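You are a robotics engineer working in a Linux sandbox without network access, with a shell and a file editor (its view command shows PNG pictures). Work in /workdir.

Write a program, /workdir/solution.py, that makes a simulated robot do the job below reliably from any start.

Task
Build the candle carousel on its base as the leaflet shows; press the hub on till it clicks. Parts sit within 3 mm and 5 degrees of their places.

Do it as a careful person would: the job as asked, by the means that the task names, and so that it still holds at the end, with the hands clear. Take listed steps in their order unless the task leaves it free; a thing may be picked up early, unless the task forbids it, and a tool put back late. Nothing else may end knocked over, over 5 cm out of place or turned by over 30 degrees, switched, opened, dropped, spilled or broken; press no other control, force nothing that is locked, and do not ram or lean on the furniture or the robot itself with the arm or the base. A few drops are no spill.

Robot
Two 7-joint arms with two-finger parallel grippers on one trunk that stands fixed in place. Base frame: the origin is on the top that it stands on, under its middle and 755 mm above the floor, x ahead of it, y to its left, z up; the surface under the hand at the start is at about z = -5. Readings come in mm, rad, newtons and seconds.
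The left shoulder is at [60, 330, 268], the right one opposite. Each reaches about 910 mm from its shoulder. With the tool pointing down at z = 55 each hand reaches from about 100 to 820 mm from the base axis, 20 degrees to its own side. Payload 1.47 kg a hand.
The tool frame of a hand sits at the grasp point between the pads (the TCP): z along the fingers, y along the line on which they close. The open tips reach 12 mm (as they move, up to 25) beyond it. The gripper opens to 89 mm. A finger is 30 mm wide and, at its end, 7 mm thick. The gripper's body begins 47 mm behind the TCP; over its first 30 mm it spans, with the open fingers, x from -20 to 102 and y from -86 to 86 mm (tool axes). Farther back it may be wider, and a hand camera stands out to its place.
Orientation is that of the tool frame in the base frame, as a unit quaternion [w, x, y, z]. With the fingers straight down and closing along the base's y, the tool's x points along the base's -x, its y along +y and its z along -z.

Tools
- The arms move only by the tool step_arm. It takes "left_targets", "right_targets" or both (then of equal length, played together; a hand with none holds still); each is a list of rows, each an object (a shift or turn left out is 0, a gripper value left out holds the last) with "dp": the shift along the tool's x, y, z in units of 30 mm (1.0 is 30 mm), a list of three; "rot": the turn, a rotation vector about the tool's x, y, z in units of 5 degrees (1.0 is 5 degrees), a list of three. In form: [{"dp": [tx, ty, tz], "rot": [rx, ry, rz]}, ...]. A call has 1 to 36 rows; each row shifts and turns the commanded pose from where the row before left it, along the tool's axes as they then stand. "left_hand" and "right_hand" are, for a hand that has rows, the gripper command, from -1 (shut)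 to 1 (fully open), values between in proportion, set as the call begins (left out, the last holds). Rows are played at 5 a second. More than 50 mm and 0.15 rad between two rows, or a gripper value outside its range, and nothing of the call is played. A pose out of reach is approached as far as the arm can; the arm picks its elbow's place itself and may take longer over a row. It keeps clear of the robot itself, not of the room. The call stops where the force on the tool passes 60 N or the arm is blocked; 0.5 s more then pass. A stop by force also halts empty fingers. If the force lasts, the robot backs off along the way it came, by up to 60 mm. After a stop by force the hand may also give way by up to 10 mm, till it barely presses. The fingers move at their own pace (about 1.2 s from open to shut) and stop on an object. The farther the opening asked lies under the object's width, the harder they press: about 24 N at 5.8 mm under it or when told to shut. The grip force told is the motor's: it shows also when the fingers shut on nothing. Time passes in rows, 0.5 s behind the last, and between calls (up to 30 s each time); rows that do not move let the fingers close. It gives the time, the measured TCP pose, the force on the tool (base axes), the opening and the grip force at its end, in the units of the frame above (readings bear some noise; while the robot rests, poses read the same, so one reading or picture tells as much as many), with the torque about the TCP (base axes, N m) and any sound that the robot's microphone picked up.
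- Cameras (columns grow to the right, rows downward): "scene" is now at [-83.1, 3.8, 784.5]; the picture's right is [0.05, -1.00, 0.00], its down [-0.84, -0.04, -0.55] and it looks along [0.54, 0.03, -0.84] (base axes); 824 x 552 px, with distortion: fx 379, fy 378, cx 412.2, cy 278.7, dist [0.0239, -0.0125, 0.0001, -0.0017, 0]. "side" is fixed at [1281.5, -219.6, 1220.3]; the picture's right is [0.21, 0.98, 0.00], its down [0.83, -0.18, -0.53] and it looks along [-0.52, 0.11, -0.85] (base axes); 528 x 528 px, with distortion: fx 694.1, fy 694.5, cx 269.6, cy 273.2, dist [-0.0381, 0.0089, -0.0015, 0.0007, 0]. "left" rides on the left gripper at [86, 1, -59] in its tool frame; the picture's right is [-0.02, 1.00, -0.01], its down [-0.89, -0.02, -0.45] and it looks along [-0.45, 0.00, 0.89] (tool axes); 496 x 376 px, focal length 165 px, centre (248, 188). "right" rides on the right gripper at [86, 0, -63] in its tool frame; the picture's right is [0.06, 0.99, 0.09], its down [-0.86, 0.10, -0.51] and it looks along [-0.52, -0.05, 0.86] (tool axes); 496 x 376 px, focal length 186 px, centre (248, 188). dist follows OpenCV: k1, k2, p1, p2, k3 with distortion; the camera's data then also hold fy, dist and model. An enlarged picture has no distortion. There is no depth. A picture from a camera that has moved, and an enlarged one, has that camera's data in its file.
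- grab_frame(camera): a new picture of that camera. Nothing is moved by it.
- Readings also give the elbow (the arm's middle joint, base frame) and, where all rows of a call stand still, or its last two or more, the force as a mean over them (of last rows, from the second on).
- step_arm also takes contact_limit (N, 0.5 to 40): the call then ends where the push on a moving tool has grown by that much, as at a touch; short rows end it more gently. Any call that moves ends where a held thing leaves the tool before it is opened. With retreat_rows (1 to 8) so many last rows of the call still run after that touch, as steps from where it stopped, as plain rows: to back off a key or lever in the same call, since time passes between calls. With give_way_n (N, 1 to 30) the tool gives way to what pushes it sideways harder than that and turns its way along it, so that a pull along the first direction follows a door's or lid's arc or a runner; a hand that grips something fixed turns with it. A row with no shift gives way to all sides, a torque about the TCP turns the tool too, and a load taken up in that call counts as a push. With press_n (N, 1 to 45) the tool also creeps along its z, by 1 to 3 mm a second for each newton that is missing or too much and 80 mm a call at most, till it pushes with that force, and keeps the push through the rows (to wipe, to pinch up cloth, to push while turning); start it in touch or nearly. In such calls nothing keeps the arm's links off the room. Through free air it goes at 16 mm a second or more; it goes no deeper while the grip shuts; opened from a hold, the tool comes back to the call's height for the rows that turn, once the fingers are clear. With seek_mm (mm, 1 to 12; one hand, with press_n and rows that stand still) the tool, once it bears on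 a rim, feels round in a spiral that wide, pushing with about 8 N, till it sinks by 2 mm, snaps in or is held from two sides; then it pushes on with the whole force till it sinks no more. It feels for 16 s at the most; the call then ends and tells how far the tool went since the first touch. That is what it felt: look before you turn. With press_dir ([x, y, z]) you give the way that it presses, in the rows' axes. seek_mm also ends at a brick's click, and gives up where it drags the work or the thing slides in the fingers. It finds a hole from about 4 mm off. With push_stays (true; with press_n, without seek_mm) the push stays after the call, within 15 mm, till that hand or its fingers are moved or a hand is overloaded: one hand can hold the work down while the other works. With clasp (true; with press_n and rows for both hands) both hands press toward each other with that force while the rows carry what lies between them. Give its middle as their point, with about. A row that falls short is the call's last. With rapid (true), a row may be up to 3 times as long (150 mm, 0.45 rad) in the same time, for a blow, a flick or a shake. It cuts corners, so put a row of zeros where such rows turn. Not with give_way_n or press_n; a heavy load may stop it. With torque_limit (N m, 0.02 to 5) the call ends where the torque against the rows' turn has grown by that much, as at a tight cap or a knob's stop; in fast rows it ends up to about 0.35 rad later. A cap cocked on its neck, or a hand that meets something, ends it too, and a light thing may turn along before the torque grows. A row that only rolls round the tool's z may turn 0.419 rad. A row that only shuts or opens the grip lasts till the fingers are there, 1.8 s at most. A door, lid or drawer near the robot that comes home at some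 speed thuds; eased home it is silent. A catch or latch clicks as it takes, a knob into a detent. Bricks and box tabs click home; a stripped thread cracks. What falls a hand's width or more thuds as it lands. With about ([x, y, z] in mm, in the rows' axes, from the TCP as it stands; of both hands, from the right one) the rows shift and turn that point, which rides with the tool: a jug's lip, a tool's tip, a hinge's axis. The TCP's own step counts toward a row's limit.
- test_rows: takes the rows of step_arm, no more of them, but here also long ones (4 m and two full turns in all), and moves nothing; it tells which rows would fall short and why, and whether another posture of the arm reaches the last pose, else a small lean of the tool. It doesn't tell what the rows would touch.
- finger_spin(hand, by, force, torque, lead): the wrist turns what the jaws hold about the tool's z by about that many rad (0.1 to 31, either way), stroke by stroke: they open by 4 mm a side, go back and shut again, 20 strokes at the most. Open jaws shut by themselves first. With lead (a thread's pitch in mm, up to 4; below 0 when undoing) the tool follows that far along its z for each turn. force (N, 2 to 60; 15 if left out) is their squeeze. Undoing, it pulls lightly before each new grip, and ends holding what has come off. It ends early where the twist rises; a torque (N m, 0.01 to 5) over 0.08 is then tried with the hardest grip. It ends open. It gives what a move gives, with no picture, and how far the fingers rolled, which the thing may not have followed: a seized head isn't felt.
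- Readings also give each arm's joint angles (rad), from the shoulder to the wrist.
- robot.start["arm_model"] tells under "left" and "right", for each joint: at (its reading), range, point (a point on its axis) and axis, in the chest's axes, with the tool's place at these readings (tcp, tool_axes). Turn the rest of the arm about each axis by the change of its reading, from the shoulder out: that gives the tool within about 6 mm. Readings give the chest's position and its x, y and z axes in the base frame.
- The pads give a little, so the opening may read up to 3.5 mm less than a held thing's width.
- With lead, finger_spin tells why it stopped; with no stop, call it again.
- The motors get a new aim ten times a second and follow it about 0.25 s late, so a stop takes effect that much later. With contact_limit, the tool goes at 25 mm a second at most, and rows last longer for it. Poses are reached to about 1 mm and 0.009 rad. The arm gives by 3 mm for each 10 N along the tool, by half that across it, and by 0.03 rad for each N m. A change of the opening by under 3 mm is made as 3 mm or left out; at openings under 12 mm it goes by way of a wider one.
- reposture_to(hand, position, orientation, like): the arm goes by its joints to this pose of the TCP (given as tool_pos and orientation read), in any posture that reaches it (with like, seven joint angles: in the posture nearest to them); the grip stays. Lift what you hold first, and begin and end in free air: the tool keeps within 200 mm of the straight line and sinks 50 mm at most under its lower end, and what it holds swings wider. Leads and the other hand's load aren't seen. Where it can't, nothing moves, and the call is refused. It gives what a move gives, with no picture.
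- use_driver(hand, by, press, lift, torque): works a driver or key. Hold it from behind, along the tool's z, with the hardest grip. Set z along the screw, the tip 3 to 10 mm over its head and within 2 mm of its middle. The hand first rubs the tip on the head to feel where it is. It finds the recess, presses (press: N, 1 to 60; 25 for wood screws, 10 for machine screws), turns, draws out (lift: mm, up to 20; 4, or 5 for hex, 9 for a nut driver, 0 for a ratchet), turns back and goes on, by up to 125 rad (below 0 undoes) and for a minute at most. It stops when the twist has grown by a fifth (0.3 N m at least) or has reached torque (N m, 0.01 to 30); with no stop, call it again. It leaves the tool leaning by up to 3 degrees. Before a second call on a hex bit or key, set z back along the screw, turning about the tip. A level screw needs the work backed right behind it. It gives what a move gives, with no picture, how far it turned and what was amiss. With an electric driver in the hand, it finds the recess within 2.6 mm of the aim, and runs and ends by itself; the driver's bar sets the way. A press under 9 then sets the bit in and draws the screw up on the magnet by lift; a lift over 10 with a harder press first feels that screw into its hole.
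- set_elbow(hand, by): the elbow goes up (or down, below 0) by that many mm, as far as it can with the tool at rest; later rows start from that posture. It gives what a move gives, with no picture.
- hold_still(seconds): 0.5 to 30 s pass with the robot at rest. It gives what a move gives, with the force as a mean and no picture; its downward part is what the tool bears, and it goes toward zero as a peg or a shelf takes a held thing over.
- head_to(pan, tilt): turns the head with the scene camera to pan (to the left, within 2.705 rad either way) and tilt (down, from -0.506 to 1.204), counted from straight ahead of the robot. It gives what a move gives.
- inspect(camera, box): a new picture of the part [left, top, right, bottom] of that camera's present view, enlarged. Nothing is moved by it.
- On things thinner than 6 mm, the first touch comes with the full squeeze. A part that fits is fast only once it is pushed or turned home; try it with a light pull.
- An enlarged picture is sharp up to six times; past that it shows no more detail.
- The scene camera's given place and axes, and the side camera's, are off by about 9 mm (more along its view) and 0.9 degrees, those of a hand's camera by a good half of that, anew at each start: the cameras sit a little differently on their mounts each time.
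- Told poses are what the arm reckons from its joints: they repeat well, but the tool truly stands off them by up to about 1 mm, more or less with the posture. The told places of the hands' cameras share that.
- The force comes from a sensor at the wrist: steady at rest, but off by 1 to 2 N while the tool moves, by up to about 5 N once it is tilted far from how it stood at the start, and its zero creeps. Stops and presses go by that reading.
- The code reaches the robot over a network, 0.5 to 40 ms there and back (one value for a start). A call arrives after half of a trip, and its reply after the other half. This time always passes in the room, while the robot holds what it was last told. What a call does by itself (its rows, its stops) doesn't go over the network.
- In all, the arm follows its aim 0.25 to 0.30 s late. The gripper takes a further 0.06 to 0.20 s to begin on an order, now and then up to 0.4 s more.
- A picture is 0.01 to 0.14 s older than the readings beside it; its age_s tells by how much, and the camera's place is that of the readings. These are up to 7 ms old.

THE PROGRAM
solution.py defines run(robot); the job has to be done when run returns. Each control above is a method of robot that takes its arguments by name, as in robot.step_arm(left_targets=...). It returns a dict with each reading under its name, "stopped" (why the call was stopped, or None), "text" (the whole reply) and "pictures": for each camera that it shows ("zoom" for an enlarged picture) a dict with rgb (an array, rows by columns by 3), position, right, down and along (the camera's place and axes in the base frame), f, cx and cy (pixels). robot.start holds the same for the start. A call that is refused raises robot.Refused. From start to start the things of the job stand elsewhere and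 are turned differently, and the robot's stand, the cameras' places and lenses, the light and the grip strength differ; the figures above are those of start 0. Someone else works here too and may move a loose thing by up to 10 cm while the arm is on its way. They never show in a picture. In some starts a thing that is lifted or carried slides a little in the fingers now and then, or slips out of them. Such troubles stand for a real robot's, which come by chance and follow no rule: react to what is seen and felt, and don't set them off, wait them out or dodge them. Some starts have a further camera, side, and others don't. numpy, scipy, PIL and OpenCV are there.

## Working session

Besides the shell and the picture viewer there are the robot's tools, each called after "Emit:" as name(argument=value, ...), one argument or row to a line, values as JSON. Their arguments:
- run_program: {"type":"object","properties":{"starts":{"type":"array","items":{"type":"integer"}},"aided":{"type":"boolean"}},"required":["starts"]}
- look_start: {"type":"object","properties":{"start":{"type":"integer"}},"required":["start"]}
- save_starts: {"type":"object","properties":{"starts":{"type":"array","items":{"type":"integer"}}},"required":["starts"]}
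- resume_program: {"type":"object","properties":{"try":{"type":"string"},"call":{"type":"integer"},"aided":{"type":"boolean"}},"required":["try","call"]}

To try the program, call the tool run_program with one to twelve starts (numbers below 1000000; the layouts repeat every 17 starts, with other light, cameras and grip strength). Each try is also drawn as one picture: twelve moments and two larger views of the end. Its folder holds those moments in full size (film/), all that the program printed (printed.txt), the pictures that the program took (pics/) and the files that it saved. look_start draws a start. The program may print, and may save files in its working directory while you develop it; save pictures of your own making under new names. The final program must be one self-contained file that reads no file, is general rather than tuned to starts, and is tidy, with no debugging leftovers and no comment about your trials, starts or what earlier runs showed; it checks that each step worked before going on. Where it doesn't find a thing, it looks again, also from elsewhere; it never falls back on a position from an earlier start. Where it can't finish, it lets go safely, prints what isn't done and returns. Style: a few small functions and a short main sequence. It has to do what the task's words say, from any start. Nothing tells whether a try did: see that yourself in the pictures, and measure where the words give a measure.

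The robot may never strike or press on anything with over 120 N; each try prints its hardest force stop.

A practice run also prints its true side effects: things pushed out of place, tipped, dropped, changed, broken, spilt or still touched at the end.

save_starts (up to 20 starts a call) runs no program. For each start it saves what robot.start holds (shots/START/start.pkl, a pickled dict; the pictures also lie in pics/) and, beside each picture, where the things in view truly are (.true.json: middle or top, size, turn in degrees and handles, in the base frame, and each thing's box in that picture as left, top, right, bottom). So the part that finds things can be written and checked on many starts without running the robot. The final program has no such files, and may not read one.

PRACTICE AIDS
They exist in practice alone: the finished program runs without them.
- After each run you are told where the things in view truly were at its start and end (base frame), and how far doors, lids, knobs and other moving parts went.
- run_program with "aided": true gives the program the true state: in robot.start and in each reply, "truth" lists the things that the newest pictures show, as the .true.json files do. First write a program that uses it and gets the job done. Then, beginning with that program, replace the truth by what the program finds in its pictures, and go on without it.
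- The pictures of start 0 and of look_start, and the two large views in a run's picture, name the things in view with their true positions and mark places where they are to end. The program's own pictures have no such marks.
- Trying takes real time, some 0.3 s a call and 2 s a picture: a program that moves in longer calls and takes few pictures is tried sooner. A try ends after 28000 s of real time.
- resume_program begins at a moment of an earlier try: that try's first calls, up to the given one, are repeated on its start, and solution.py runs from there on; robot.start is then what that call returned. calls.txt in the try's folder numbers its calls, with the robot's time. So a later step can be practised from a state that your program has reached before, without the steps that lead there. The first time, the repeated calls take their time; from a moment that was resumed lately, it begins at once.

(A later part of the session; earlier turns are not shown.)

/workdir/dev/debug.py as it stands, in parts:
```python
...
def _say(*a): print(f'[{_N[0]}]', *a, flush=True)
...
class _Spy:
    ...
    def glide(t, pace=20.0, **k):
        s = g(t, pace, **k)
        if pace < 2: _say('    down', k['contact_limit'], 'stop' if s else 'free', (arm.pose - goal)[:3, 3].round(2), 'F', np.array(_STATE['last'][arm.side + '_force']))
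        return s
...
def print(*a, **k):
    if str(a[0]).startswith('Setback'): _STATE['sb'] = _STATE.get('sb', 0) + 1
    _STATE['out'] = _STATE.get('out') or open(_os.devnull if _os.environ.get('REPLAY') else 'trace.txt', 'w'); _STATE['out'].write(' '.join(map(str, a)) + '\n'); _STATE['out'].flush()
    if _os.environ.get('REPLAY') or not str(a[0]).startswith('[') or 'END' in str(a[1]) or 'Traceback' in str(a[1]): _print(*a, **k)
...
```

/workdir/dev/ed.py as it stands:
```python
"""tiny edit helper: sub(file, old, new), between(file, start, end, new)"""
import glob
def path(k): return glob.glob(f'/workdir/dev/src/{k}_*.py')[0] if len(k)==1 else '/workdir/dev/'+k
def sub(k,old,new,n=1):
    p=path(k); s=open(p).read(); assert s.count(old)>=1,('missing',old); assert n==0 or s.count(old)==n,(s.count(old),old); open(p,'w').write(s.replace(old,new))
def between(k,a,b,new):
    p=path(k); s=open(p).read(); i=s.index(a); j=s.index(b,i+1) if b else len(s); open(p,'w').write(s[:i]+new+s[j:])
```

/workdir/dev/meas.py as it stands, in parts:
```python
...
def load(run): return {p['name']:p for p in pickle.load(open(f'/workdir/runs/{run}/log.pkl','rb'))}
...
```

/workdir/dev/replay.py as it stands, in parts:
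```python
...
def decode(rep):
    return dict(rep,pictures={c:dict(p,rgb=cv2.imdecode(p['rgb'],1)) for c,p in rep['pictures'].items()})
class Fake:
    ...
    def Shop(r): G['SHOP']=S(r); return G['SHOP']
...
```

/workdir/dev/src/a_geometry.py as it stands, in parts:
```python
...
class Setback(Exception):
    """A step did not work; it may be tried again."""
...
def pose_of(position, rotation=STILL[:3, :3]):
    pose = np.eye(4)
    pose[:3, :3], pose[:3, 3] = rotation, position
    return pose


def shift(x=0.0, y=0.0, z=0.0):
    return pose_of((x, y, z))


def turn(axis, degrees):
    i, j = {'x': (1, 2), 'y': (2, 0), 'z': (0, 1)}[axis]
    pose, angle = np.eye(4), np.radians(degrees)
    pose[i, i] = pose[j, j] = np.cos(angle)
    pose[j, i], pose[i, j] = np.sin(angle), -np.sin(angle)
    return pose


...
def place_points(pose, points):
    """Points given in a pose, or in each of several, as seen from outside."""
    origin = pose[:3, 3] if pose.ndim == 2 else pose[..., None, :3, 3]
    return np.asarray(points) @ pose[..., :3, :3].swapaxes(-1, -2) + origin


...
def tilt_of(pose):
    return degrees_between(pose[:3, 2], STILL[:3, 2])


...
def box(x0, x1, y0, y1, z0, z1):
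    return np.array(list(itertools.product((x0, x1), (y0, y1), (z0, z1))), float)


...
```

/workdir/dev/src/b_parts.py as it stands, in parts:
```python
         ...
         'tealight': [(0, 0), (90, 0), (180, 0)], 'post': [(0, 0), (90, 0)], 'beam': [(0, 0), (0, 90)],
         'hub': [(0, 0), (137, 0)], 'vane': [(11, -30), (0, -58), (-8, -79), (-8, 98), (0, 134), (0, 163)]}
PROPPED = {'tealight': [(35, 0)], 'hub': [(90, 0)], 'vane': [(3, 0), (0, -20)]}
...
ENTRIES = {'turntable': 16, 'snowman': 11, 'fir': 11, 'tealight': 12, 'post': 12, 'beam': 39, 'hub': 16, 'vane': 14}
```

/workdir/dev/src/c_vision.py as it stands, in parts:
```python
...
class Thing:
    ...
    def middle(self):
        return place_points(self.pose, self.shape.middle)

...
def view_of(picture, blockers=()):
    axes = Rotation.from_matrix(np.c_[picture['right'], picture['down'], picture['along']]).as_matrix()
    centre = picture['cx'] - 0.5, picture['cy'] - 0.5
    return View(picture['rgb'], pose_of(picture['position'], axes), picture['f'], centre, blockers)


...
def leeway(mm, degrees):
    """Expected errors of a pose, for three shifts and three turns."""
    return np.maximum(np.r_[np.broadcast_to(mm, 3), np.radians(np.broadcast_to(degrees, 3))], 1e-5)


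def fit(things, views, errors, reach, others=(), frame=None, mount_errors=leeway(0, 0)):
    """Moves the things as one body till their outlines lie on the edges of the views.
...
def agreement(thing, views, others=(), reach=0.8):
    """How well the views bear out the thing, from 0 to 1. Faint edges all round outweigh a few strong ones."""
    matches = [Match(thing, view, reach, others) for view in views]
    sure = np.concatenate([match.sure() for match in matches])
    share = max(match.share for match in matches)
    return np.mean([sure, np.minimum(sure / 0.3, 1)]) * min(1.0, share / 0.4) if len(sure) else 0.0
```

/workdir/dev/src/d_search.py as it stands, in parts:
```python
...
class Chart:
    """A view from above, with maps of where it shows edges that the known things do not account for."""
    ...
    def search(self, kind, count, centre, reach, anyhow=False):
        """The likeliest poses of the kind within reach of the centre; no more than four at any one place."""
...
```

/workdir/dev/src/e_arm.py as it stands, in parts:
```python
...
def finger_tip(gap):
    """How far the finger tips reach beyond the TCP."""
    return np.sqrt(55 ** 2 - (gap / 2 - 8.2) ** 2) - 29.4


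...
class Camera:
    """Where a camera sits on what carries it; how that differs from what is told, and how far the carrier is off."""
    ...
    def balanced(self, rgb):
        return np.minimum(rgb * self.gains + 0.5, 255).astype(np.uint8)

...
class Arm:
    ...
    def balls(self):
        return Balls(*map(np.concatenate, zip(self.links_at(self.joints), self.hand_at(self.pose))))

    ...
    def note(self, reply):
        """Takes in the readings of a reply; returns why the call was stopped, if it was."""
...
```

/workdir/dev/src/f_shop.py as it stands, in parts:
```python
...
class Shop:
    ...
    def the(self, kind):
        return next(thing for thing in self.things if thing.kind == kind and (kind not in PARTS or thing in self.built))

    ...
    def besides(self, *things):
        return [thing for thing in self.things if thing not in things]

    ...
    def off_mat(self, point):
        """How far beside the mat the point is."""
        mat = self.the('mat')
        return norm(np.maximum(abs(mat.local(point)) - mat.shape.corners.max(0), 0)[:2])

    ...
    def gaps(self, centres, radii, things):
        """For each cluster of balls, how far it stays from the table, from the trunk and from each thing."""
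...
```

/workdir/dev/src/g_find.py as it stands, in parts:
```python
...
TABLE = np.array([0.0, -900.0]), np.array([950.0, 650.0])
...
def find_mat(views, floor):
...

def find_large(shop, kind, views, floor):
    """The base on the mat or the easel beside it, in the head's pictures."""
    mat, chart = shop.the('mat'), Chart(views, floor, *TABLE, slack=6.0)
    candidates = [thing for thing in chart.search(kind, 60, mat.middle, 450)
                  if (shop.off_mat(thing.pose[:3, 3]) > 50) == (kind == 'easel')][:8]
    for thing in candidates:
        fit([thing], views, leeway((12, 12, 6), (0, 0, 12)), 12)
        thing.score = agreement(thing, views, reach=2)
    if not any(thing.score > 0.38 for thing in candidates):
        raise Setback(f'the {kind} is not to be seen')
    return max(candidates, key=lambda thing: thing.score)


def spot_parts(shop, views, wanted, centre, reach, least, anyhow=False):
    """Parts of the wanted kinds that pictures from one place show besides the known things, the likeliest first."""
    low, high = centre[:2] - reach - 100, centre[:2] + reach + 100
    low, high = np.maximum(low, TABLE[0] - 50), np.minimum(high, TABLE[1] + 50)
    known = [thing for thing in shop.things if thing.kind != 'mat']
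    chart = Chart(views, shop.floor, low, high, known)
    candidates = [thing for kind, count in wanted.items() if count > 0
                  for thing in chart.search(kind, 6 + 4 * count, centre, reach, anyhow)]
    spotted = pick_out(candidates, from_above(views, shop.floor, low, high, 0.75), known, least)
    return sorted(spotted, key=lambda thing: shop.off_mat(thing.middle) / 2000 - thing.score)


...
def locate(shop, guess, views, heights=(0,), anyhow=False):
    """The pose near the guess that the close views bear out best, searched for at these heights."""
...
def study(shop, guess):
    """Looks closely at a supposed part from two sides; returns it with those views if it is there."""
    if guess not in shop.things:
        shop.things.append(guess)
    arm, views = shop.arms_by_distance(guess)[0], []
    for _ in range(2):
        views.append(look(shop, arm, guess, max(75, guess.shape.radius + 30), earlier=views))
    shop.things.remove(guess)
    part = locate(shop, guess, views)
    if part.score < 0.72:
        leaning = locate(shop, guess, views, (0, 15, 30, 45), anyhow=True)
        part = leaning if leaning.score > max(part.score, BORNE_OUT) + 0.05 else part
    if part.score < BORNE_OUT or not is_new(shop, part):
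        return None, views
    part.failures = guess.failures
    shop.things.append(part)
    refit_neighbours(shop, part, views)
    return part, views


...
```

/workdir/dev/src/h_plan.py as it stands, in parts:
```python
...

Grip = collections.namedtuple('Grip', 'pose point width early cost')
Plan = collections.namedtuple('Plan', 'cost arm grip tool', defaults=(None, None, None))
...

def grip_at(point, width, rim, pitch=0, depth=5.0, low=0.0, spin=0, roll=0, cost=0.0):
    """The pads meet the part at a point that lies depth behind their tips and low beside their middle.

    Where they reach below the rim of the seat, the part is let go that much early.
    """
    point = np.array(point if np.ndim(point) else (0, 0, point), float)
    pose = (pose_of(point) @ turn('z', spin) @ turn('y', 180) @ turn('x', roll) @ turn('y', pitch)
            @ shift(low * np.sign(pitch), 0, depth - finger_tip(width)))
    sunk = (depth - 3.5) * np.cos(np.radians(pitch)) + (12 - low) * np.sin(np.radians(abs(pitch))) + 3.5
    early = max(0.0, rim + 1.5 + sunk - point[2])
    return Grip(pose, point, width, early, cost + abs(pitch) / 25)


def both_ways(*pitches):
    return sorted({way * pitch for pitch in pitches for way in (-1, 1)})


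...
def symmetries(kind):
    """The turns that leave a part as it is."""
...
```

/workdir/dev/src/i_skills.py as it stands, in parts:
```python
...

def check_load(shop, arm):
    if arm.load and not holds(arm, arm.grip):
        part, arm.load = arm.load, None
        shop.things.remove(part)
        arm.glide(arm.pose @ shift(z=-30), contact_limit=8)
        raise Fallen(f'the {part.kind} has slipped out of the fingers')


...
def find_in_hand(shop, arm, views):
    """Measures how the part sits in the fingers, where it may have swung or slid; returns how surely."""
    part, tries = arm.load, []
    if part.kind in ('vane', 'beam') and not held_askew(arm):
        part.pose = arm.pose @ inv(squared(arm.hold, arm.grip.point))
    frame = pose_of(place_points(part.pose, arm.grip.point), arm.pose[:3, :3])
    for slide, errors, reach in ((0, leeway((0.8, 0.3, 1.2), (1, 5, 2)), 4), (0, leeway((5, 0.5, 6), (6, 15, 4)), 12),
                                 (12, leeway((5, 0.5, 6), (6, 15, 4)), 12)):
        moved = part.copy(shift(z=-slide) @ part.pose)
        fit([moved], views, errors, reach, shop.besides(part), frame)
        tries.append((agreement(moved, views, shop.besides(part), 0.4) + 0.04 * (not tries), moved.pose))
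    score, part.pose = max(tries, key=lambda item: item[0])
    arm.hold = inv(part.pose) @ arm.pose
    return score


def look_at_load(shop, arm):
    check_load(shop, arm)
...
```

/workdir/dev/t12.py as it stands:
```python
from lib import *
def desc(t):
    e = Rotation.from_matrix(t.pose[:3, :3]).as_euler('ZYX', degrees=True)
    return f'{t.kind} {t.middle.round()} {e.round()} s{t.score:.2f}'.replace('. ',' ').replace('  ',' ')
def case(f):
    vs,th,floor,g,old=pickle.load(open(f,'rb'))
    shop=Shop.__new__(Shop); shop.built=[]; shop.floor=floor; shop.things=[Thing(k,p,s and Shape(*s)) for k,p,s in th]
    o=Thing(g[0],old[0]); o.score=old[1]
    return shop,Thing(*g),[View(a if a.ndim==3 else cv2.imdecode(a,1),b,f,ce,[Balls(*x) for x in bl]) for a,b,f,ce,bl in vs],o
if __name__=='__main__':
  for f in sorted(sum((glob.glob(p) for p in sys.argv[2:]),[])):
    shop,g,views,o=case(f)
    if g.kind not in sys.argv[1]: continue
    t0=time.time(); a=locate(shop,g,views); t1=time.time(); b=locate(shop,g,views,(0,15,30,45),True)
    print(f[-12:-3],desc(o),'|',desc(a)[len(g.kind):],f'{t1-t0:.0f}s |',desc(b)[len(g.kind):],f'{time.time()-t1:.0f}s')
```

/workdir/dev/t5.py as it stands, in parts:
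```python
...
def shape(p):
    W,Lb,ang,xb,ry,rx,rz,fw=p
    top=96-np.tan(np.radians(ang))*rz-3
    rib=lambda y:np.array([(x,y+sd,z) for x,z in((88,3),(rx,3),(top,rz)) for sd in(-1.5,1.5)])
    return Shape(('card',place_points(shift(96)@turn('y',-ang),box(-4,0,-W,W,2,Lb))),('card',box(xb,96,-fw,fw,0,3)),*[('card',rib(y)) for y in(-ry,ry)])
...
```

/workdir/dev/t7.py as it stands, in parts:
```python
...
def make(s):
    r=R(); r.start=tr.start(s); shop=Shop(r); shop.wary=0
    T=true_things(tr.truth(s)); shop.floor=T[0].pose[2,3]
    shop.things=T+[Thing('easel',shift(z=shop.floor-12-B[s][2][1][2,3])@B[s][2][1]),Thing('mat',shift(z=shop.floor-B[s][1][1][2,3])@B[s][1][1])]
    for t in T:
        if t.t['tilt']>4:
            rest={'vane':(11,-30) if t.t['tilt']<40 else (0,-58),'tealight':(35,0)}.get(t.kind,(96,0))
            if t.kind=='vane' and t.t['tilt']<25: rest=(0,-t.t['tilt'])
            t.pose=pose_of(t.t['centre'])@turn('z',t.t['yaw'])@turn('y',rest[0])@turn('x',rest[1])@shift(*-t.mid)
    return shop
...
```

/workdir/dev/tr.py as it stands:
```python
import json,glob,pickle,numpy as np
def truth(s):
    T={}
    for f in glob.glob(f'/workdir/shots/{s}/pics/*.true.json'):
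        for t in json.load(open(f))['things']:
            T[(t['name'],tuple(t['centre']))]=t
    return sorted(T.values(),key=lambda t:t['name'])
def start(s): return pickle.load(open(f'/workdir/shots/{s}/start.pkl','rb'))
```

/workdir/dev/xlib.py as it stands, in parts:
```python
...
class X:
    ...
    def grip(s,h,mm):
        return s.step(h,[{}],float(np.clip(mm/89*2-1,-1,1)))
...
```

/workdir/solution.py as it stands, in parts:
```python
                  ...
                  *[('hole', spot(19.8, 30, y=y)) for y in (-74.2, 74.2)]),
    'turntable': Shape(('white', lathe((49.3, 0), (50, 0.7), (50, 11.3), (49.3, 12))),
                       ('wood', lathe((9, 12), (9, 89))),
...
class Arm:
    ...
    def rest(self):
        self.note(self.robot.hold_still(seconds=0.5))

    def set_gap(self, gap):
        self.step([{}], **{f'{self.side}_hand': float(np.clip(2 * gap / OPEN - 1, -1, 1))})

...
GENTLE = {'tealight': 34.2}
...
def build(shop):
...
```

View /workdir/dev/v.png

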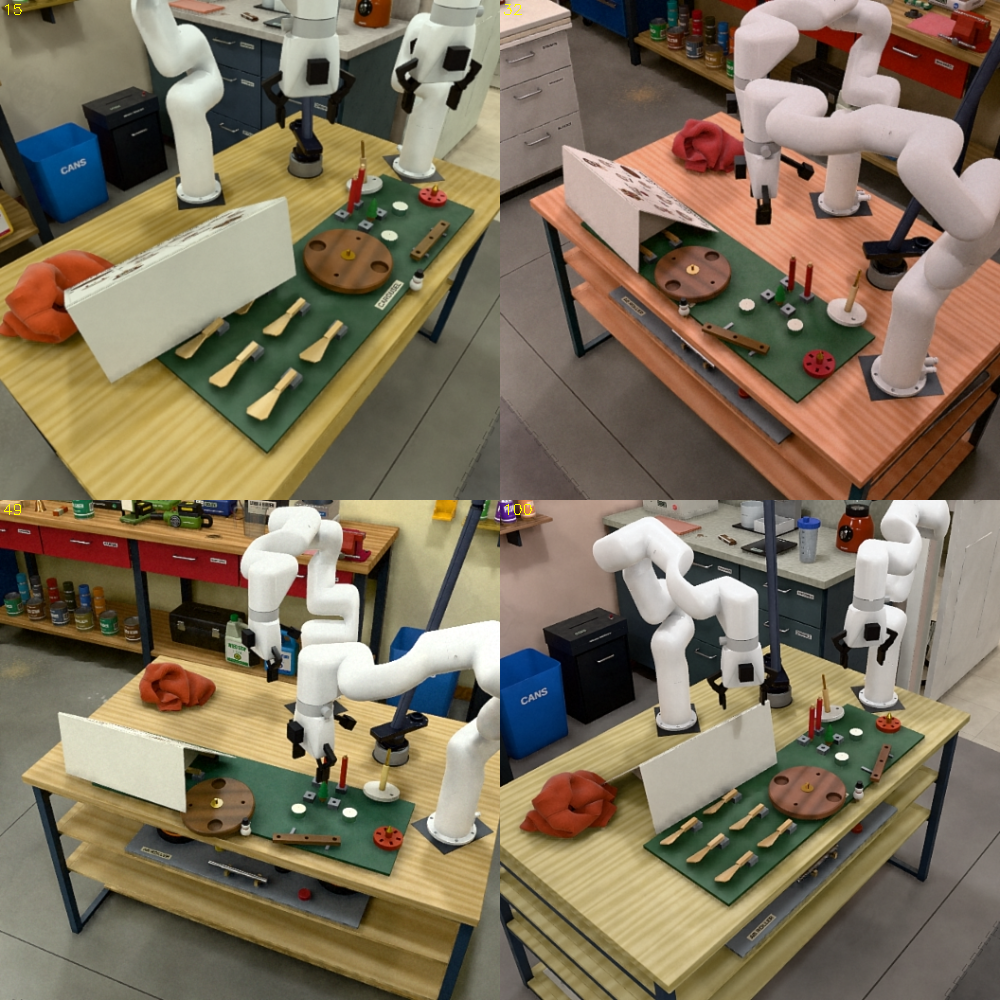

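```bash
cd /workdir/dev; python - <<'E'
from ed import *
# early from the true hold
sub('h',"Grip = collections.namedtuple('Grip', 'pose point width early cost')","Grip = collections.namedtuple('Grip', 'pose point width rim early cost')")
between('h','def grip_at','def both_ways','''def shortfall(hold, width, rim):
    """By how much a part stays above its seat when the fingers have come down to the rim of that."""
    tips = box(-12, 12, -width / 2, width / 2, *[finger_tip(width) - 3.5] * 2)
    return max(0.0, rim + 5 - place_points(hold, tips)[..., 2].min(-1).max())


def grip_at(point, width, rim, pitch=0, depth=5.0, low=0.0, spin=0, roll=0, cost=0.0):
    """The pads meet the part at a point that lies depth behind their tips and low beside their middle."""
    point = np.array(point if np.ndim(point) else (0, 0, point), float)
    pose = (pose_of(point) @ turn('z', spin) @ turn('y', 180) @ turn('x', roll) @ turn('y', pitch)
            @ shift(low * np.sign(pitch), 0, depth - finger_tip(width)))
    return Grip(pose, point, width, rim, shortfall(pose, width, rim), cost + abs(pitch) / 25)


''')
sub('i','''    arm.hold = inv(part.pose) @ arm.pose
    return score
''','''    arm.hold = inv(part.pose) @ arm.pose
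    early = shortfall(symmetries(part.kind) @ arm.hold, arm.grip.width, arm.grip.rim)
    arm.grip = arm.grip._replace(early=min(early, ENTRIES[part.kind] - 3))
    return score
''')
# falling
sub('i','''        part, arm.load = arm.load, None
        shop.things.remove(part)
''','''        part, arm.load = arm.load, None
        part.pose = landing(shop, part)
''')
sub('i','''def check_load(shop, arm):''','''def landing(shop, part):
    """Where a falling part would first meet something."""
    drops = np.array([shift(z=-drop) @ part.pose for drop in range(0, 1000, 4)])
    skins = place_points(drops, part.shape.skin)
    return drops[(shop.gaps(skins, np.zeros(skins.shape[1]), shop.besides(part)).min(1) < 0).argmax()]


def check_load(shop, arm):''')
sub('g','''        leaning = locate(shop, guess, views, (0, 15, 30, 45), anyhow=True)
''','''        heights = np.arange(0, max(46, guess.middle[2] - shop.floor), 15)
        leaning = locate(shop, guess, views, heights, anyhow=True)
''')
# toppled easel
sub('b',"""'hub': [(0, 0), (137, 0)], 'vane': [(11, -30),""","""'hub': [(0, 0), (137, 0)], 'easel': [(0, 0), (-100, 0)],
         'vane': [(11, -30),""")
between('g','def find_large','def spot_parts','''def find_large(shop, kind, views, floor):
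    """The base on the mat, or the easel that stands beside it or has fallen over, in the head's pictures."""
    mat, chart = shop.the('mat'), Chart(views, floor, *TABLE, slack=6.0)
    candidates = [thing for thing in chart.search(kind, 60, mat.middle, 550)
                  if tilt_of(thing.pose) > 45 or (shop.off_mat(thing.middle) > 50) == (kind == 'easel')][:10]
    for thing in candidates:
        lean = tilt_of(thing.pose) / 40
        fit([thing], views, leeway((12, 12, 6), (lean, lean, 12)), 12)
        thing.score = agreement(thing, views, reach=2)
    if not any(thing.score > 0.38 for thing in candidates):
        raise Setback(f'the {kind} is not to be seen')
    return max(candidates, key=lambda thing: thing.score)


''')
E
cat > t25.py <<'E'
from t12 import *
from replay import decode
for d in sorted(sum((glob.glob('../runs/'+p) for p in sys.argv[1:]),[])):
    if not glob.glob(d+'/log00.pk') or d.endswith('030_start17'): continue
    with open(d+'/log00.pk','rb') as f:
        class R: Refused=Exception
        r0=R(); r0.start=pickle.load(f); shop=Shop(r0); V=[]
        while (r:=pickle.load(f))[0]!='inspect': last=r
        for a in shop.arms: a.note(last[2])
        c=Camera('scene',decode(r[2])['pictures']['zoom'])
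        while (r:=pickle.load(f))[0]=='inspect': v=view_of(decode(r[2])['pictures']['zoom'],[a.balls() for a in shop.arms]); v.rgb=c.balanced(v.rgb); V.append(v)
    shop.things=[find_mat([c.whole],7.)]
    print(d[8:],desc(find_large(shop,'base',V,7.))[-5:],desc(find_large(shop,'easel',[c.whole,*V],-5.)))
E
python t25.py '023*' '029*' '030*'
```

```text
023_start12 s0.89 easel [ 255 -274 127.] [34 0 -0.] s0.75
023_start13 s0.91 easel [ 238 -328 140.] [-5 -0 0.] s0.68
023_start14 s0.91 easel [ 231 -164 126.] [14 -0 -0.] s0.78
023_start16 s0.89 easel [280 -19 139.] [-3 0 0.] s0.66
023_start19 s0.87 easel [223 -22 126.] [14 0 -0.] s0.72
023_start20 s0.91 easel [ 294 -295 112.] [46 0 -0.] s0.83
023_start23 s0.91 easel [263 47 132.] [ 2 0 -0.] s0.76
023_start25 s0.88 easel [185 23 116.] [-27  0  0.] s0.74
029_start26 s0.91 easel [ 202 -212 122.] [49 -0 -0.] s0.63
029_start27 s0.89 easel [ 224 -180 140.] [12 -0 -0.] s0.76
029_start28 s0.91 easel [ 201 -228 121.] [26 0 -0.] s0.89
029_start30 s0.89 easel [ 243 -324 135.] [-5 -0 0.] s0.71
029_start37 s0.89 easel [ 300 -303 108.] [47 0 -0.] s0.79
029_start40 s0.87 easel [243 30 123.] [2 0 0.] s0.64
030_start18 s0.92 easel [243  5 128.] [ 7 0 -0.] s0.85
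030_start21 s0.90 easel [ 230 -179 128.] [14 -0 -0.] s0.74
030_start22 s0.92 easel [283 -93 117.] [-2 -0 0.] s0.71
030_start24 s0.90 easel [233 -81 122.] [1 0 0.] s0.71
030_start42 s0.92 easel [186 -25 118.] [-24 -0  0.] s0.72
030_start44 s0.90 easel [ 210 -163 135.] [12 0 -0.] s0.65
030_start47 s0.87 easel [ 243 -326 129.] [-5 0 0.] s0.68
```

```bash
cd /workdir/dev; python - <<'E'
from ed import *
import tr
sub('g','thing.score > 0.38 for','thing.score > 0.45 for')
F={101:['base','snowman','hub'],102:['tealight','beam','vane'],103:['turntable','fir','post']}
open('faults.py','w').write('''
_FAULTS = '''+repr({tuple(tr.start(s)['left_tool_pos']):f for s,f in F.items()})+'''
_hv = hover
def hover(shop, arm, radius):
    faults = _FAULTS.get(tuple(shop.robot.start['left_tool_pos']), [])
    if 'base' in faults:
        faults.remove('base'); b = shop.the('base'); b.pose = shift(30, 70) @ b.pose @ turn('z', 20); _say('FAULT base')
    r = _hv(shop, arm, radius); k = arm.load.kind
    if k in faults and (k != 'vane' or len(shop.built) == 12):
        faults.remove(k); _say('FAULT drop', k); arm.glide(shift(12, 9, 15) @ arm.pose); arm.set_gap(arm.gap + 14); arm.rest(); arm.set_gap(GENTLE.get(k, 0)); check_load(shop, arm)
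    return r
''')
E
cat > build.sh <<'E'
#!/bin/bash
# build.sh [final|faults]
cd /workdir/dev
if [ "$1" = final ]; then cat src/*.py > ../solution.py; elif [ "$1" = faults ]; then cat src/*.py debug.py faults.py > ../solution.py; else cat src/*.py debug.py > ../solution.py; fi
python -m py_compile ../solution.py && wc -l ../solution.py
E
./build.sh faults; head -3 faults.py; python t7.py 1
```

```text
2136 ../solution.py

_FAULTS = {(357.2, 160.8, 331.3): ['base', 'snowman', 'hub'], (365.6, 139.7, 340.7): ['tealight', 'beam', 'vane'], (385.2, 71.3, 357.2): ['turntable', 'fir', 'post']}
_hv = hover
1: tu4l sn4r fi5r te5r te5l po4r po4r be5r hu5l va4r va5r va5r va4r va5r va6r 
```

Emit:
run_program(
  starts=[101,102,103,111,104,100],
)

```text
start 101: the program ran to its end; ended at 1549 s after 918 calls; force stops 0; side effects: car hub on the floor; picture: runs/032_start101/film.png
truly, at the start (base frame, mm): carousel base middle [569.0, -32.0, 32.0], turned 93.0 degrees; carousel turntable middle [442.0, 321.0, 76.0], turned 40.0 degrees; carousel fir middle [512.0, 133.0, 49.0], turned 100.0 degrees; carousel snowman middle [445.0, 242.0, 20.0], turned -64.0 degrees; tealight middle [575.0, 173.0, 18.0], turned -65.0 degrees; carousel post middle [443.0, 121.0, 73.0], turned 100.0 degrees; tealight middle [558.0, 267.0, 18.0], turned -63.0 degrees; carousel post middle [431.0, 190.0, 73.0], turned 101.0 degrees; carousel beam middle [644.0, 200.0, 21.0], turned -77.0 degrees; carousel vane middle [753.0, -181.0, 10.0], turned -123.0 degrees; carousel vane middle [616.0, -221.0, 25.0], turned -80.0 degrees; carousel vane middle [527.0, -237.0, 25.0], turned -80.0 degrees; carousel vane middle [750.0, -335.0, 13.0], turned -146.0 degrees; carousel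 vane middle [641.0, -364.0, 25.0], turned -80.0 degrees; carousel vane middle [505.0, -422.0, 10.0], turned -67.0 degrees; vane hub middle [607.0, 338.0, 33.0], turned 62.0 degrees
truly, at the end (base frame, mm): carousel base middle [568.0, -32.0, 32.0], turned 93.0 degrees; carousel turntable middle [568.0, -32.0, 108.0], turned -88.0 degrees; carousel fir middle [567.0, 2.0, 77.0], turned 137.0 degrees; carousel snowman middle [569.0, -66.0, 72.0], turned -165.0 degrees; tealight middle [494.0, -35.0, 36.0], turned -153.0 degrees; carousel post middle [565.0, 38.0, 88.0], turned -49.0 degrees; tealight middle [642.0, -29.0, 36.0], turned 72.0 degrees; carousel post middle [572.0, -102.0, 88.0], turned 117.0 degrees; carousel beam middle [568.0, -32.0, 144.0], turned -87.0 degrees; carousel vane middle [753.0, -181.0, 10.0], turned -123.0 degrees; carousel vane middle [616.0, -221.0, 25.0], turned -80.0 degrees; carousel vane middle [527.0, -237.0, 25.0], turned -80.0 degrees; carousel vane middle [750.0, -335.0, 13.0], turned -146.0 degrees; carousel vane middle [641.0, -364.0, 25.0], turned -80.0 degrees; carousel vane middle [505.0, -422.0, 10.0], turned -67.0 degrees; vane hub middle [385.0, -215.0, -690.0], turned 40.0 degrees
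Setback: the snowman has slipped out of the fingers.
Setback: the hub has slipped out of the fingers.
Setback: the hub has slipped out of the fingers.
Stopped: no loose hub is to be seen. Not built in: hub, vane, vane, vane, vane, vane, vane.
[918] END setbacks 3 real 1807s cpu 491s sim 1548.8

start 102: the program ran to its end; ended at 835 s after 570 calls; force stops 0; side effects: none; picture: runs/032_start102/film.png
truly, at the start (base frame, mm): carousel base middle [454.0, -78.0, 31.0], turned -59.0 degrees; carousel turntable middle [232.0, 214.0, 75.0], turned -160.0 degrees; carousel fir middle [386.0, 57.0, 48.0], turned 120.0 degrees; carousel snowman middle [351.0, 118.0, 43.0], turned 120.0 degrees; tealight middle [442.0, 150.0, 18.0], turned -94.0 degrees; carousel post middle [325.0, 22.0, 73.0], turned 120.0 degrees; tealight middle [374.0, 234.0, 18.0], turned 17.0 degrees; carousel post middle [290.0, 83.0, 73.0], turned 120.0 degrees; carousel beam middle [486.0, 179.0, 20.0], turned -60.0 degrees; carousel vane middle [683.0, -195.0, 25.0], turned -60.0 degrees; carousel vane middle [605.0, -240.0, 25.0], turned -60.0 degrees; carousel vane middle [495.0, -277.0, 13.0], turned -16.0 degrees; carousel vane middle [786.0, -270.0, 12.0], turned 133.0 degrees; carousel vane middle [677.0, -366.0, 25.0], turned -60.0 degrees; carousel vane middle [600.0, -411.0, 25.0], turned -60.0 degrees; vane hub middle [400.0, 341.0, 32.0], turned -91.0 degrees
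truly, at the end (base frame, mm): carousel base middle [454.0, -78.0, 31.0], turned -59.0 degrees; carousel turntable middle [454.0, -77.0, 107.0], turned -59.0 degrees; carousel fir middle [436.0, -48.0, 77.0], turned -97.0 degrees; carousel snowman middle [472.0, -106.0, 72.0], turned 64.0 degrees; tealight middle [517.0, -39.0, 36.0], turned -73.0 degrees; carousel post middle [417.0, -18.0, 87.0], turned 155.0 degrees; tealight middle [391.0, -117.0, 36.0], turned -123.0 degrees; carousel post middle [491.0, -138.0, 87.0], turned 167.0 degrees; carousel beam middle [491.0, -70.0, 57.0], turned -56.0 degrees; carousel vane middle [682.0, -195.0, 24.0], turned -60.0 degrees; carousel vane middle [605.0, -240.0, 24.0], turned -60.0 degrees; carousel vane middle [495.0, -277.0, 13.0], turned -16.0 degrees; carousel vane middle [786.0, -270.0, 12.0], turned 133.0 degrees; carousel vane middle [677.0, -366.0, 24.0], turned -60.0 degrees; carousel vane middle [600.0, -411.0, 24.0], turned -60.0 degrees; vane hub middle [400.0, 341.0, 32.0], turned -91.0 degrees
Setback: the tealight has slipped out of the fingers.
Setback: the beam has slipped out of the fingers.
Setback: no grip suits the beam as it lies.
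Setback: no grip suits the beam as it lies.
Setback: no grip suits the beam as it lies.
Setback: no grip suits the beam as it lies.
Setback: no grip suits the beam as it lies.
Setback: no grip suits the beam as it lies.
Setback: no grip suits the beam as it lies.
Setback: no grip suits the beam as it lies.
Setback: no grip suits the beam as it lies.
Setback: no grip suits the beam as it lies.
Setback: no grip suits the beam as it lies.
Stopped: too many setbacks. Not built in: beam, hub, vane, vane, vane, vane, vane, vane.
[570] END setbacks 13 real 1068s cpu 236s sim 835.1

start 103: the program ran to its end; ended at 1377 s after 961 calls; force stops 0; side effects: none; picture: runs/032_start103/film.png
truly, at the start (base frame, mm): carousel base middle [513.0, -173.0, 36.0], turned 81.0 degrees; carousel turntable middle [522.0, 174.0, 80.0], turned 180.0 degrees; carousel fir middle [542.0, -24.0, 48.0], turned 101.0 degrees; carousel snowman middle [502.0, 51.0, 43.0], turned -129.0 degrees; tealight middle [602.0, -1.0, 22.0], turned 107.0 degrees; carousel post middle [451.0, 10.0, 77.0], turned -43.0 degrees; tealight middle [618.0, 109.0, 22.0], turned -147.0 degrees; carousel post middle [461.0, 79.0, 77.0], turned 82.0 degrees; carousel beam middle [668.0, 39.0, 25.0], turned -101.0 degrees; carousel vane middle [595.0, -383.0, 29.0], turned -98.0 degrees; carousel vane middle [506.0, -370.0, 29.0], turned -98.0 degrees; carousel vane middle [417.0, -356.0, 29.0], turned -98.0 degrees; carousel vane middle [574.0, -526.0, 29.0], turned -98.0 degrees; carousel vane middle [485.0, -513.0, 29.0], turned -98.0 degrees; carousel vane middle [396.0, -500.0, 29.0], turned -98.0 degrees; vane hub middle [702.0, 238.0, 37.0], turned 161.0 degrees
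truly, at the end (base frame, mm): carousel base middle [513.0, -174.0, 36.0], turned 81.0 degrees; carousel turntable middle [513.0, -173.0, 112.0], turned -98.0 degrees; carousel fir middle [518.0, -140.0, 81.0], turned -14.0 degrees; carousel snowman middle [508.0, -207.0, 76.0], turned 131.0 degrees; tealight middle [586.0, -185.0, 40.0], turned 107.0 degrees; carousel post middle [524.0, -105.0, 92.0], turned -103.0 degrees; tealight middle [440.0, -163.0, 40.0], turned 55.0 degrees; carousel post middle [502.0, -243.0, 92.0], turned 157.0 degrees; carousel beam middle [513.0, -174.0, 148.0], turned 81.0 degrees; carousel vane middle [457.0, -128.0, 181.0], turned 141.0 degrees; carousel vane middle [569.0, -218.0, 181.0], turned -39.0 degrees; carousel vane middle [524.0, -102.0, 181.0], turned 81.0 degrees; carousel vane middle [580.0, -147.0, 181.0], turned 21.0 degrees; carousel vane middle [502.0, -244.0, 181.0], turned -99.0 degrees; carousel vane middle [446.0, -199.0, 181.0], turned -159.0 degrees; vane hub middle [513.0, -173.0, 189.0], turned -159.0 degrees
Setback: the turntable has slipped out of the fingers.
Setback: the fir has slipped out of the fingers.
Setback: the post has slipped out of the fingers.
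Setback: the post is no longer where it was.
Setback: stopped (left hand): the held thing left the tool; the commanded pose is now the measured one.
Setback: the beam has slipped out of the fingers.
The carousel is built.
[961] END setbacks 6 real 1677s cpu 277s sim 1377.1

start 111: the program ran to its end; ended at 1172 s after 834 calls; force stops 0; side effects: none; picture: runs/032_start111/film.png
truly, at the start (base frame, mm): carousel base middle [381.0, -40.0, 32.0], turned 47.0 degrees; carousel turntable middle [84.0, 128.0, 76.0], turned 156.0 degrees; carousel fir middle [589.0, 2.0, 45.0], turned 2.0 degrees; carousel snowman middle [440.0, 152.0, 40.0], turned 172.0 degrees; tealight middle [493.0, 77.0, 19.0], turned 39.0 degrees; carousel post middle [244.0, -14.0, 70.0], turned -24.0 degrees; tealight middle [250.0, 179.0, 19.0], turned -36.0 degrees; carousel post middle [177.0, 52.0, 74.0], turned 161.0 degrees; carousel beam middle [315.0, 208.0, 21.0], turned -31.0 degrees; carousel vane middle [637.0, -87.0, 25.0], turned -41.0 degrees; carousel vane middle [578.0, -155.0, 25.0], turned -41.0 degrees; carousel vane middle [518.0, -222.0, 25.0], turned -41.0 degrees; carousel vane middle [746.0, -183.0, 25.0], turned -41.0 degrees; carousel vane middle [687.0, -251.0, 25.0], turned -41.0 degrees; carousel vane middle [627.0, -318.0, 25.0], turned -41.0 degrees; vane hub middle [245.0, 319.0, 33.0], turned 32.0 degrees
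truly, at the end (base frame, mm): carousel base middle [437.0, -60.0, 32.0], turned 47.0 degrees; carousel turntable middle [437.0, -60.0, 108.0], turned -134.0 degrees; carousel fir middle [461.0, -36.0, 78.0], turned 162.0 degrees; carousel snowman middle [413.0, -85.0, 73.0], turned 57.0 degrees; tealight middle [492.0, -111.0, 36.0], turned -46.0 degrees; carousel post middle [485.0, -9.0, 88.0], turned -65.0 degrees; tealight middle [383.0, -10.0, 36.0], turned 63.0 degrees; carousel post middle [390.0, -111.0, 88.0], turned 98.0 degrees; carousel beam middle [437.0, -61.0, 144.0], turned 47.0 degrees; carousel vane middle [367.0, -43.0, 178.0], turned 166.0 degrees; carousel vane middle [417.0, 9.0, 178.0], turned 106.0 degrees; carousel vane middle [507.0, -77.0, 178.0], turned -14.0 degrees; carousel vane middle [387.0, -112.0, 178.0], turned -134.0 degrees; carousel vane middle [457.0, -129.0, 178.0], turned -74.0 degrees; carousel vane middle [487.0, -8.0, 178.0], turned 46.0 degrees; vane hub middle [437.0, -60.0, 185.0], turned 46.0 degrees
Setback: the right camera does not show the base where it should be.
The carousel is built.
[833] END setbacks 1 real 1431s cpu 220s sim 1171.8

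start 104: the program ran to its end; ended at 1047 s after 745 calls; force stops 0; side effects: none; picture: runs/032_start104/film.png
truly, at the start (base frame, mm): carousel base middle [502.0, -71.0, 33.0], turned -168.0 degrees; carousel turntable middle [435.0, 337.0, 77.0], turned -69.0 degrees; carousel fir middle [704.0, -76.0, 45.0], turned -145.0 degrees; carousel snowman middle [671.0, 32.0, 40.0], turned 131.0 degrees; tealight middle [569.0, 168.0, 19.0], turned 177.0 degrees; carousel post middle [422.0, 71.0, 74.0], turned 82.0 degrees; tealight middle [396.0, 182.0, 19.0], turned -98.0 degrees; carousel post middle [407.0, 140.0, 74.0], turned 28.0 degrees; carousel beam middle [611.0, 187.0, 22.0], turned 116.0 degrees; carousel vane middle [735.0, -208.0, 13.0], turned 112.0 degrees; carousel vane middle [606.0, -265.0, 26.0], turned -78.0 degrees; carousel vane middle [463.0, -314.0, 10.0], turned -80.0 degrees; carousel vane middle [725.0, -388.0, 26.0], turned -78.0 degrees; carousel vane middle [637.0, -407.0, 26.0], turned -78.0 degrees; carousel vane middle [549.0, -425.0, 26.0], turned -78.0 degrees; vane hub middle [584.0, 354.0, 34.0], turned -178.0 degrees
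truly, at the end (base frame, mm): carousel base middle [503.0, -72.0, 33.0], turned -169.0 degrees; carousel turntable middle [503.0, -71.0, 109.0], turned -169.0 degrees; carousel fir middle [537.0, -65.0, 78.0], turned 77.0 degrees; carousel snowman middle [471.0, -78.0, 73.0], turned 120.0 degrees; tealight middle [518.0, -144.0, 37.0], turned 83.0 degrees; carousel post middle [435.0, -85.0, 89.0], turned 145.0 degrees; tealight middle [489.0, 1.0, 37.0], turned -82.0 degrees; carousel post middle [572.0, -58.0, 89.0], turned -113.0 degrees; carousel beam middle [504.0, -71.0, 145.0], turned -169.0 degrees; carousel vane middle [433.0, -84.0, 179.0], turned -170.0 degrees; carousel vane middle [458.0, -16.0, 179.0], turned 130.0 degrees; carousel vane middle [529.0, -4.0, 179.0], turned 70.0 degrees; carousel vane middle [479.0, -139.0, 179.0], turned -110.0 degrees; carousel vane middle [549.0, -127.0, 179.0], turned -50.0 degrees; carousel vane middle [574.0, -59.0, 179.0], turned 10.0 degrees; vane hub middle [503.0, -71.0, 186.0], turned -170.0 degrees
The carousel is built.
[745] END setbacks 0 real 1346s cpu 211s sim 1046.7

start 100: the program ran to its end; ended at 1481 s after 966 calls; force stops 0; side effects: none; picture: runs/032_start100/film.png
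truly, at the start (base frame, mm): carousel base middle [519.0, -35.0, 35.0], turned 141.0 degrees; carousel turntable middle [130.0, 127.0, 76.0], turned 103.0 degrees; carousel fir middle [304.0, 88.0, 48.0], turned -109.0 degrees; carousel snowman middle [545.0, 96.0, 31.0], turned 21.0 degrees; tealight middle [389.0, 100.0, 22.0], turned -145.0 degrees; carousel post middle [269.0, 44.0, 73.0], turned -30.0 degrees; tealight middle [280.0, 178.0, 22.0], turned -87.0 degrees; carousel post middle [232.0, 76.0, 77.0], turned 128.0 degrees; carousel beam middle [428.0, 202.0, 24.0], turned -32.0 degrees; carousel vane middle [658.0, -147.0, 28.0], turned -52.0 degrees; carousel vane middle [587.0, -202.0, 28.0], turned -52.0 degrees; carousel vane middle [516.0, -257.0, 28.0], turned -52.0 degrees; carousel vane middle [747.0, -261.0, 28.0], turned -52.0 degrees; carousel vane middle [676.0, -317.0, 28.0], turned -52.0 degrees; carousel vane middle [605.0, -372.0, 28.0], turned -52.0 degrees; vane hub middle [242.0, 294.0, 36.0], turned -172.0 degrees
truly, at the end (base frame, mm): carousel base middle [519.0, -35.0, 35.0], turned 141.0 degrees; carousel turntable middle [519.0, -35.0, 111.0], turned -39.0 degrees; carousel fir middle [492.0, -14.0, 81.0], turned 21.0 degrees; carousel snowman middle [545.0, -56.0, 76.0], turned -88.0 degrees; tealight middle [565.0, 23.0, 39.0], turned -95.0 degrees; carousel post middle [465.0, 9.0, 91.0], turned -34.0 degrees; tealight middle [472.0, -93.0, 39.0], turned 46.0 degrees; carousel post middle [573.0, -79.0, 91.0], turned -78.0 degrees; carousel beam middle [519.0, -35.0, 147.0], turned -39.0 degrees; carousel vane middle [508.0, -106.0, 181.0], turned -98.0 degrees; carousel vane middle [462.0, 9.0, 181.0], turned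 142.0 degrees; carousel vane middle [585.0, -8.0, 181.0], turned 22.0 degrees; carousel vane middle [529.0, 36.0, 181.0], turned 82.0 degrees; carousel vane middle [575.0, -80.0, 181.0], turned -38.0 degrees; carousel vane middle [452.0, -62.0, 181.0], turned -158.0 degrees; vane hub middle [519.0, -35.0, 188.0], turned 82.0 degrees
The carousel is built.
[966] END setbacks 0 real 1925s cpu 432s sim 1481.1
```

```bash
cd /workdir/dev; grep -A22 "FAULT drop hub" ../runs/032_start101/trace.txt | sed -e 's/  */ /g' | grep -v down | cut -c1-180; echo; grep -A6 "FAULT drop beam" ../runs/032_start102/trace.txt | sed -e 's/  */ /g' | grep -v down | cut -c1-180; echo;  grep -A26 "FAULT drop post" ../runs/032_start103/trace.txt | sed -e 's/  */ /g' | grep -v 'down\|in hand' | cut -c1-180; grep -B2 -A8 "left the tool.*Setback\|^Setback: stopped" ../runs/032_start103/trace.txt | sed -e 's/  */ /g' | cut -c1-150
```

```text
[638] FAULT drop hub
[641] ! hold_still heard: thud
Setback: the hub has slipped out of the fingers.
[659] misfit fir 0.82 [-1.5 0.6 1.3] tilt 0.4
[665] anyhow hub [583.1 -81.5 112.7] ypr[107. 44.2 89.3] s0.48
[665] study hub [580.9 -22.5 198.1] ypr[149.9 0.4 -0.3] s0.90 -> None 36.5s
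[683] anyhow hub [ 407.6 -135.2 27.9] ypr[173.7 54.7 177.3] s0.39
[683] study hub [ 450.3 -226.5 52.3] ypr[15.1 55.9 3.8] s0.52 -> None 13.1s
[692] anyhow hub [353.4 69.5 51.3] ypr[ 4.1 54.7 175.1] s0.44
[692] study hub [402.8 34.7 51.9] ypr[ 7.7 55.9 -2.2] s0.51 -> None 12.5s
[707] anyhow hub [463.9 -47.4 43.1] ypr[-177.4 36.8 -176.7] s0.43
[707] study hub [ 506.2 -101.8 25.8] ypr[-163.4 46.3 -175.5] s0.57 -> None 14.8s
[725] anyhow hub [ 776.3 -366.9 37.8] ypr[-80.7 45.5 88.9] s0.40
[725] study hub [ 723.8 -369.6 26.3] ypr[-83.2 42.2 177.9] s0.48 -> None 13.6s
[754] anyhow hub [ 554.9 -104.8 49.8] ypr[-67.2 45.6 90.9] s0.40
[754] study hub [ 508.6 -122. 26.6] ypr[-168.5 48.1 -178.9] s0.52 -> None 16.8s
[768] anyhow hub [413.1 212.7 68.4] ypr[-159. 83.1 -169.4] s0.41
[768] study hub [367.2 240.6 44.2] ypr[-172.9 87. -3.1] s0.57 -> None 14.5s
[787] anyhow hub [662.6 335.5 43.6] ypr[-31.3 68.5 140.5] s0.39
[787] study hub [665.9 240.8 44.2] ypr[-30.2 88.8 139.4] s0.50 -> None 14.0s
[796] anyhow hub [556.1 449.7 82. ] ypr[-79.5 62. 0.3] s0.40
[796] study hub [610.4 446.2 44. ] ypr[99.8 83. -0.2] s0.57 -> None 13.6s
[825] anyhow hub [615.2 396.4 75.7] ypr[ 25.8 44. 112. ] s0.41

[454] FAULT drop beam
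Setback: the beam has slipped out of the fingers.
[471] carousel moved [-0.23 0.18 -0.23] 0.21 rotor -179.1->179.7
[477] anyhow beam [490. -70.5 56.9] ypr[-56.1 -0.3 -4.5] s0.73
[477] study beam [464.9 -68. 165.6] ypr[121.4 0. 1.5] s0.91 -> beam [490. -70.5 56.9] ypr[-56.1 -0.3 -4.5] s0.73 48.9s
Setback: no grip suits the beam as it lies.
[486] study beam [490. -70.5 56.9] ypr[-56.1 -0.3 -4.5] s0.73 -> beam [490.2 -70.2 57.3] ypr[-56. -0.2 -3.4] s0.76 2.5s

[430] FAULT drop post
Setback: the post has slipped out of the fingers.
[458] study post [461. 78.6 77.2] ypr[-123.3 0.2 0. ] s0.87 -> post [461.6 78.3 77.4] ypr[-145.4 0.1 0. ] s0.86 2.3s
[458] plan 4.4 left at[ 0. 0. 100.] spin/roll/pitch[-0. 0. 15.] early0.0 lean15 1.0s
[468] held post [461.4 79.3 77.7] ypr[-144.8 0.3 0.2] s0.86 gap 15.7 off [0.3 0.9 0.9] q [ 0.4 0.22 0.05 2.05 0.26 1. -2.22]
[493] confirm post True [0.78, 0.85]
[504] anyhow post [571.9 -3.5 37.8] ypr[ -43.5 58. -180. ] s0.58
[504] study post [535.6 -93.5 100.9] ypr[-54.2 -0.1 -0.1] s0.88 -> post [583.4 -6.1 23.9] ypr[147.8 87. 180. ] s0.64 8.8s
[504] plan 9.7 right at[ 0. 0. 100.] spin/roll/pitch[-0. 0. 82.] early0.0 lean11 0.2s
Setback: the post is no longer where it was.
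[516] study post [581.8 -3.8 21. ] ypr[145.2 87.5 177.9] s0.64 -> post [547.8 18.2 19.8] ypr[ -33. 89.9 -180. ] s0.93 2.2s
[516] plan 9.7 left at[ 0. 0. 100.] spin/roll/pitch[-0. 0. 82.] early0.0 lean8 0.2s
[527] held post [547.3 17.6 19.7] ypr[-132.9 89.8 80.2] s0.93 gap 16.0 off [-1.1 -0.8 -0.5] q [ 0.56 0.83 0.02 1.34 -0.01 1.1 -0.01]
[552] confirm post True [0.77, 0.85]
[560] study beam [668.7 39.8 24.1] ypr[78.9 -0. -0.4] s0.85 -> beam [668.7 40. 24.2] ypr[79.1 -0.2 -3.8] s0.89 2.2s
[560] plan 4.5 left at[0. 0. 6.] spin/roll/pitch[-0. 0. 12.] early0.0 lean12 0.1s
[567] held beam [668.5 39.6 24.4] ypr[79.1 -0.3 -4.6] s0.89 gap 24.3 off [0. 0.1 0.6] q [ 0.39 0.81 -0. 1.42 0.27 0.81 -1.56]
[571] in hand s0.85 [0.81] contact moved [0.03 0.03 0.3 ] rot [-0.2 -0.3 0.4] lean 13 q [ 0.39 0.72 -0. 1.4 0.24 0.92 -1.52]
[572] ! reposture_to stopped (left hand): the held thing left the tool; the commanded pose is now the measured one
Setback: stopped (left hand): the held thing left the tool; the commanded pose is now the measured one.
Setback: the beam has slipped out of the fingers.
[594] study beam [ 596.2 -116.6 59. ] ypr[ 64. 1.5 -15.6] s0.89 -> beam [ 618.7 -106.1 18.4] ypr[126. -0.1 2.4] s0.85 2.1s
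[594] plan 6.1 right at[40. 0. 6.] spin/roll/pitch[-0. 0. -0.] early0.0 lean2 0.1s
[602] held beam [ 618.2 -105.9 18.2] ypr[125.9 -0.1 2.4] s0.85 gap 24.0 off [-1.1 1.2 -0.5] q [ 0.29 0.73 0.04 1.55 -0.05 0.9 -1.84]
[606] in hand s0.87 [0.83] contact moved [ 0.18 -0.52 0.16] rot [-0.8 -0.2 -0.1] lean 2 q [ 0.28 0.64 0.05 1.52 -0.05 1.02 -1.84]
[617] in hand s0.79 [0.77, 0.77] contact moved [-0.13 -0.19 0.41] rot [-1. -0.1 -0. ] lean 1 q [ 0.44 0.09 -0.04 1.95 -0. 1.09 2.14]
[620] down 4 stop [ 1.33 -0.28 0.59] F [-0.9 -0.9 1.9]
[623] in hand s0.78 [0.74, 0.75] contact moved [-0.41 -0.23 -0.64] rot [ 1.9 0.1 -0.1] lean 2 q [ 0.44 0.14 -0.04 2.05 -0.02 0.93 2.14]
```

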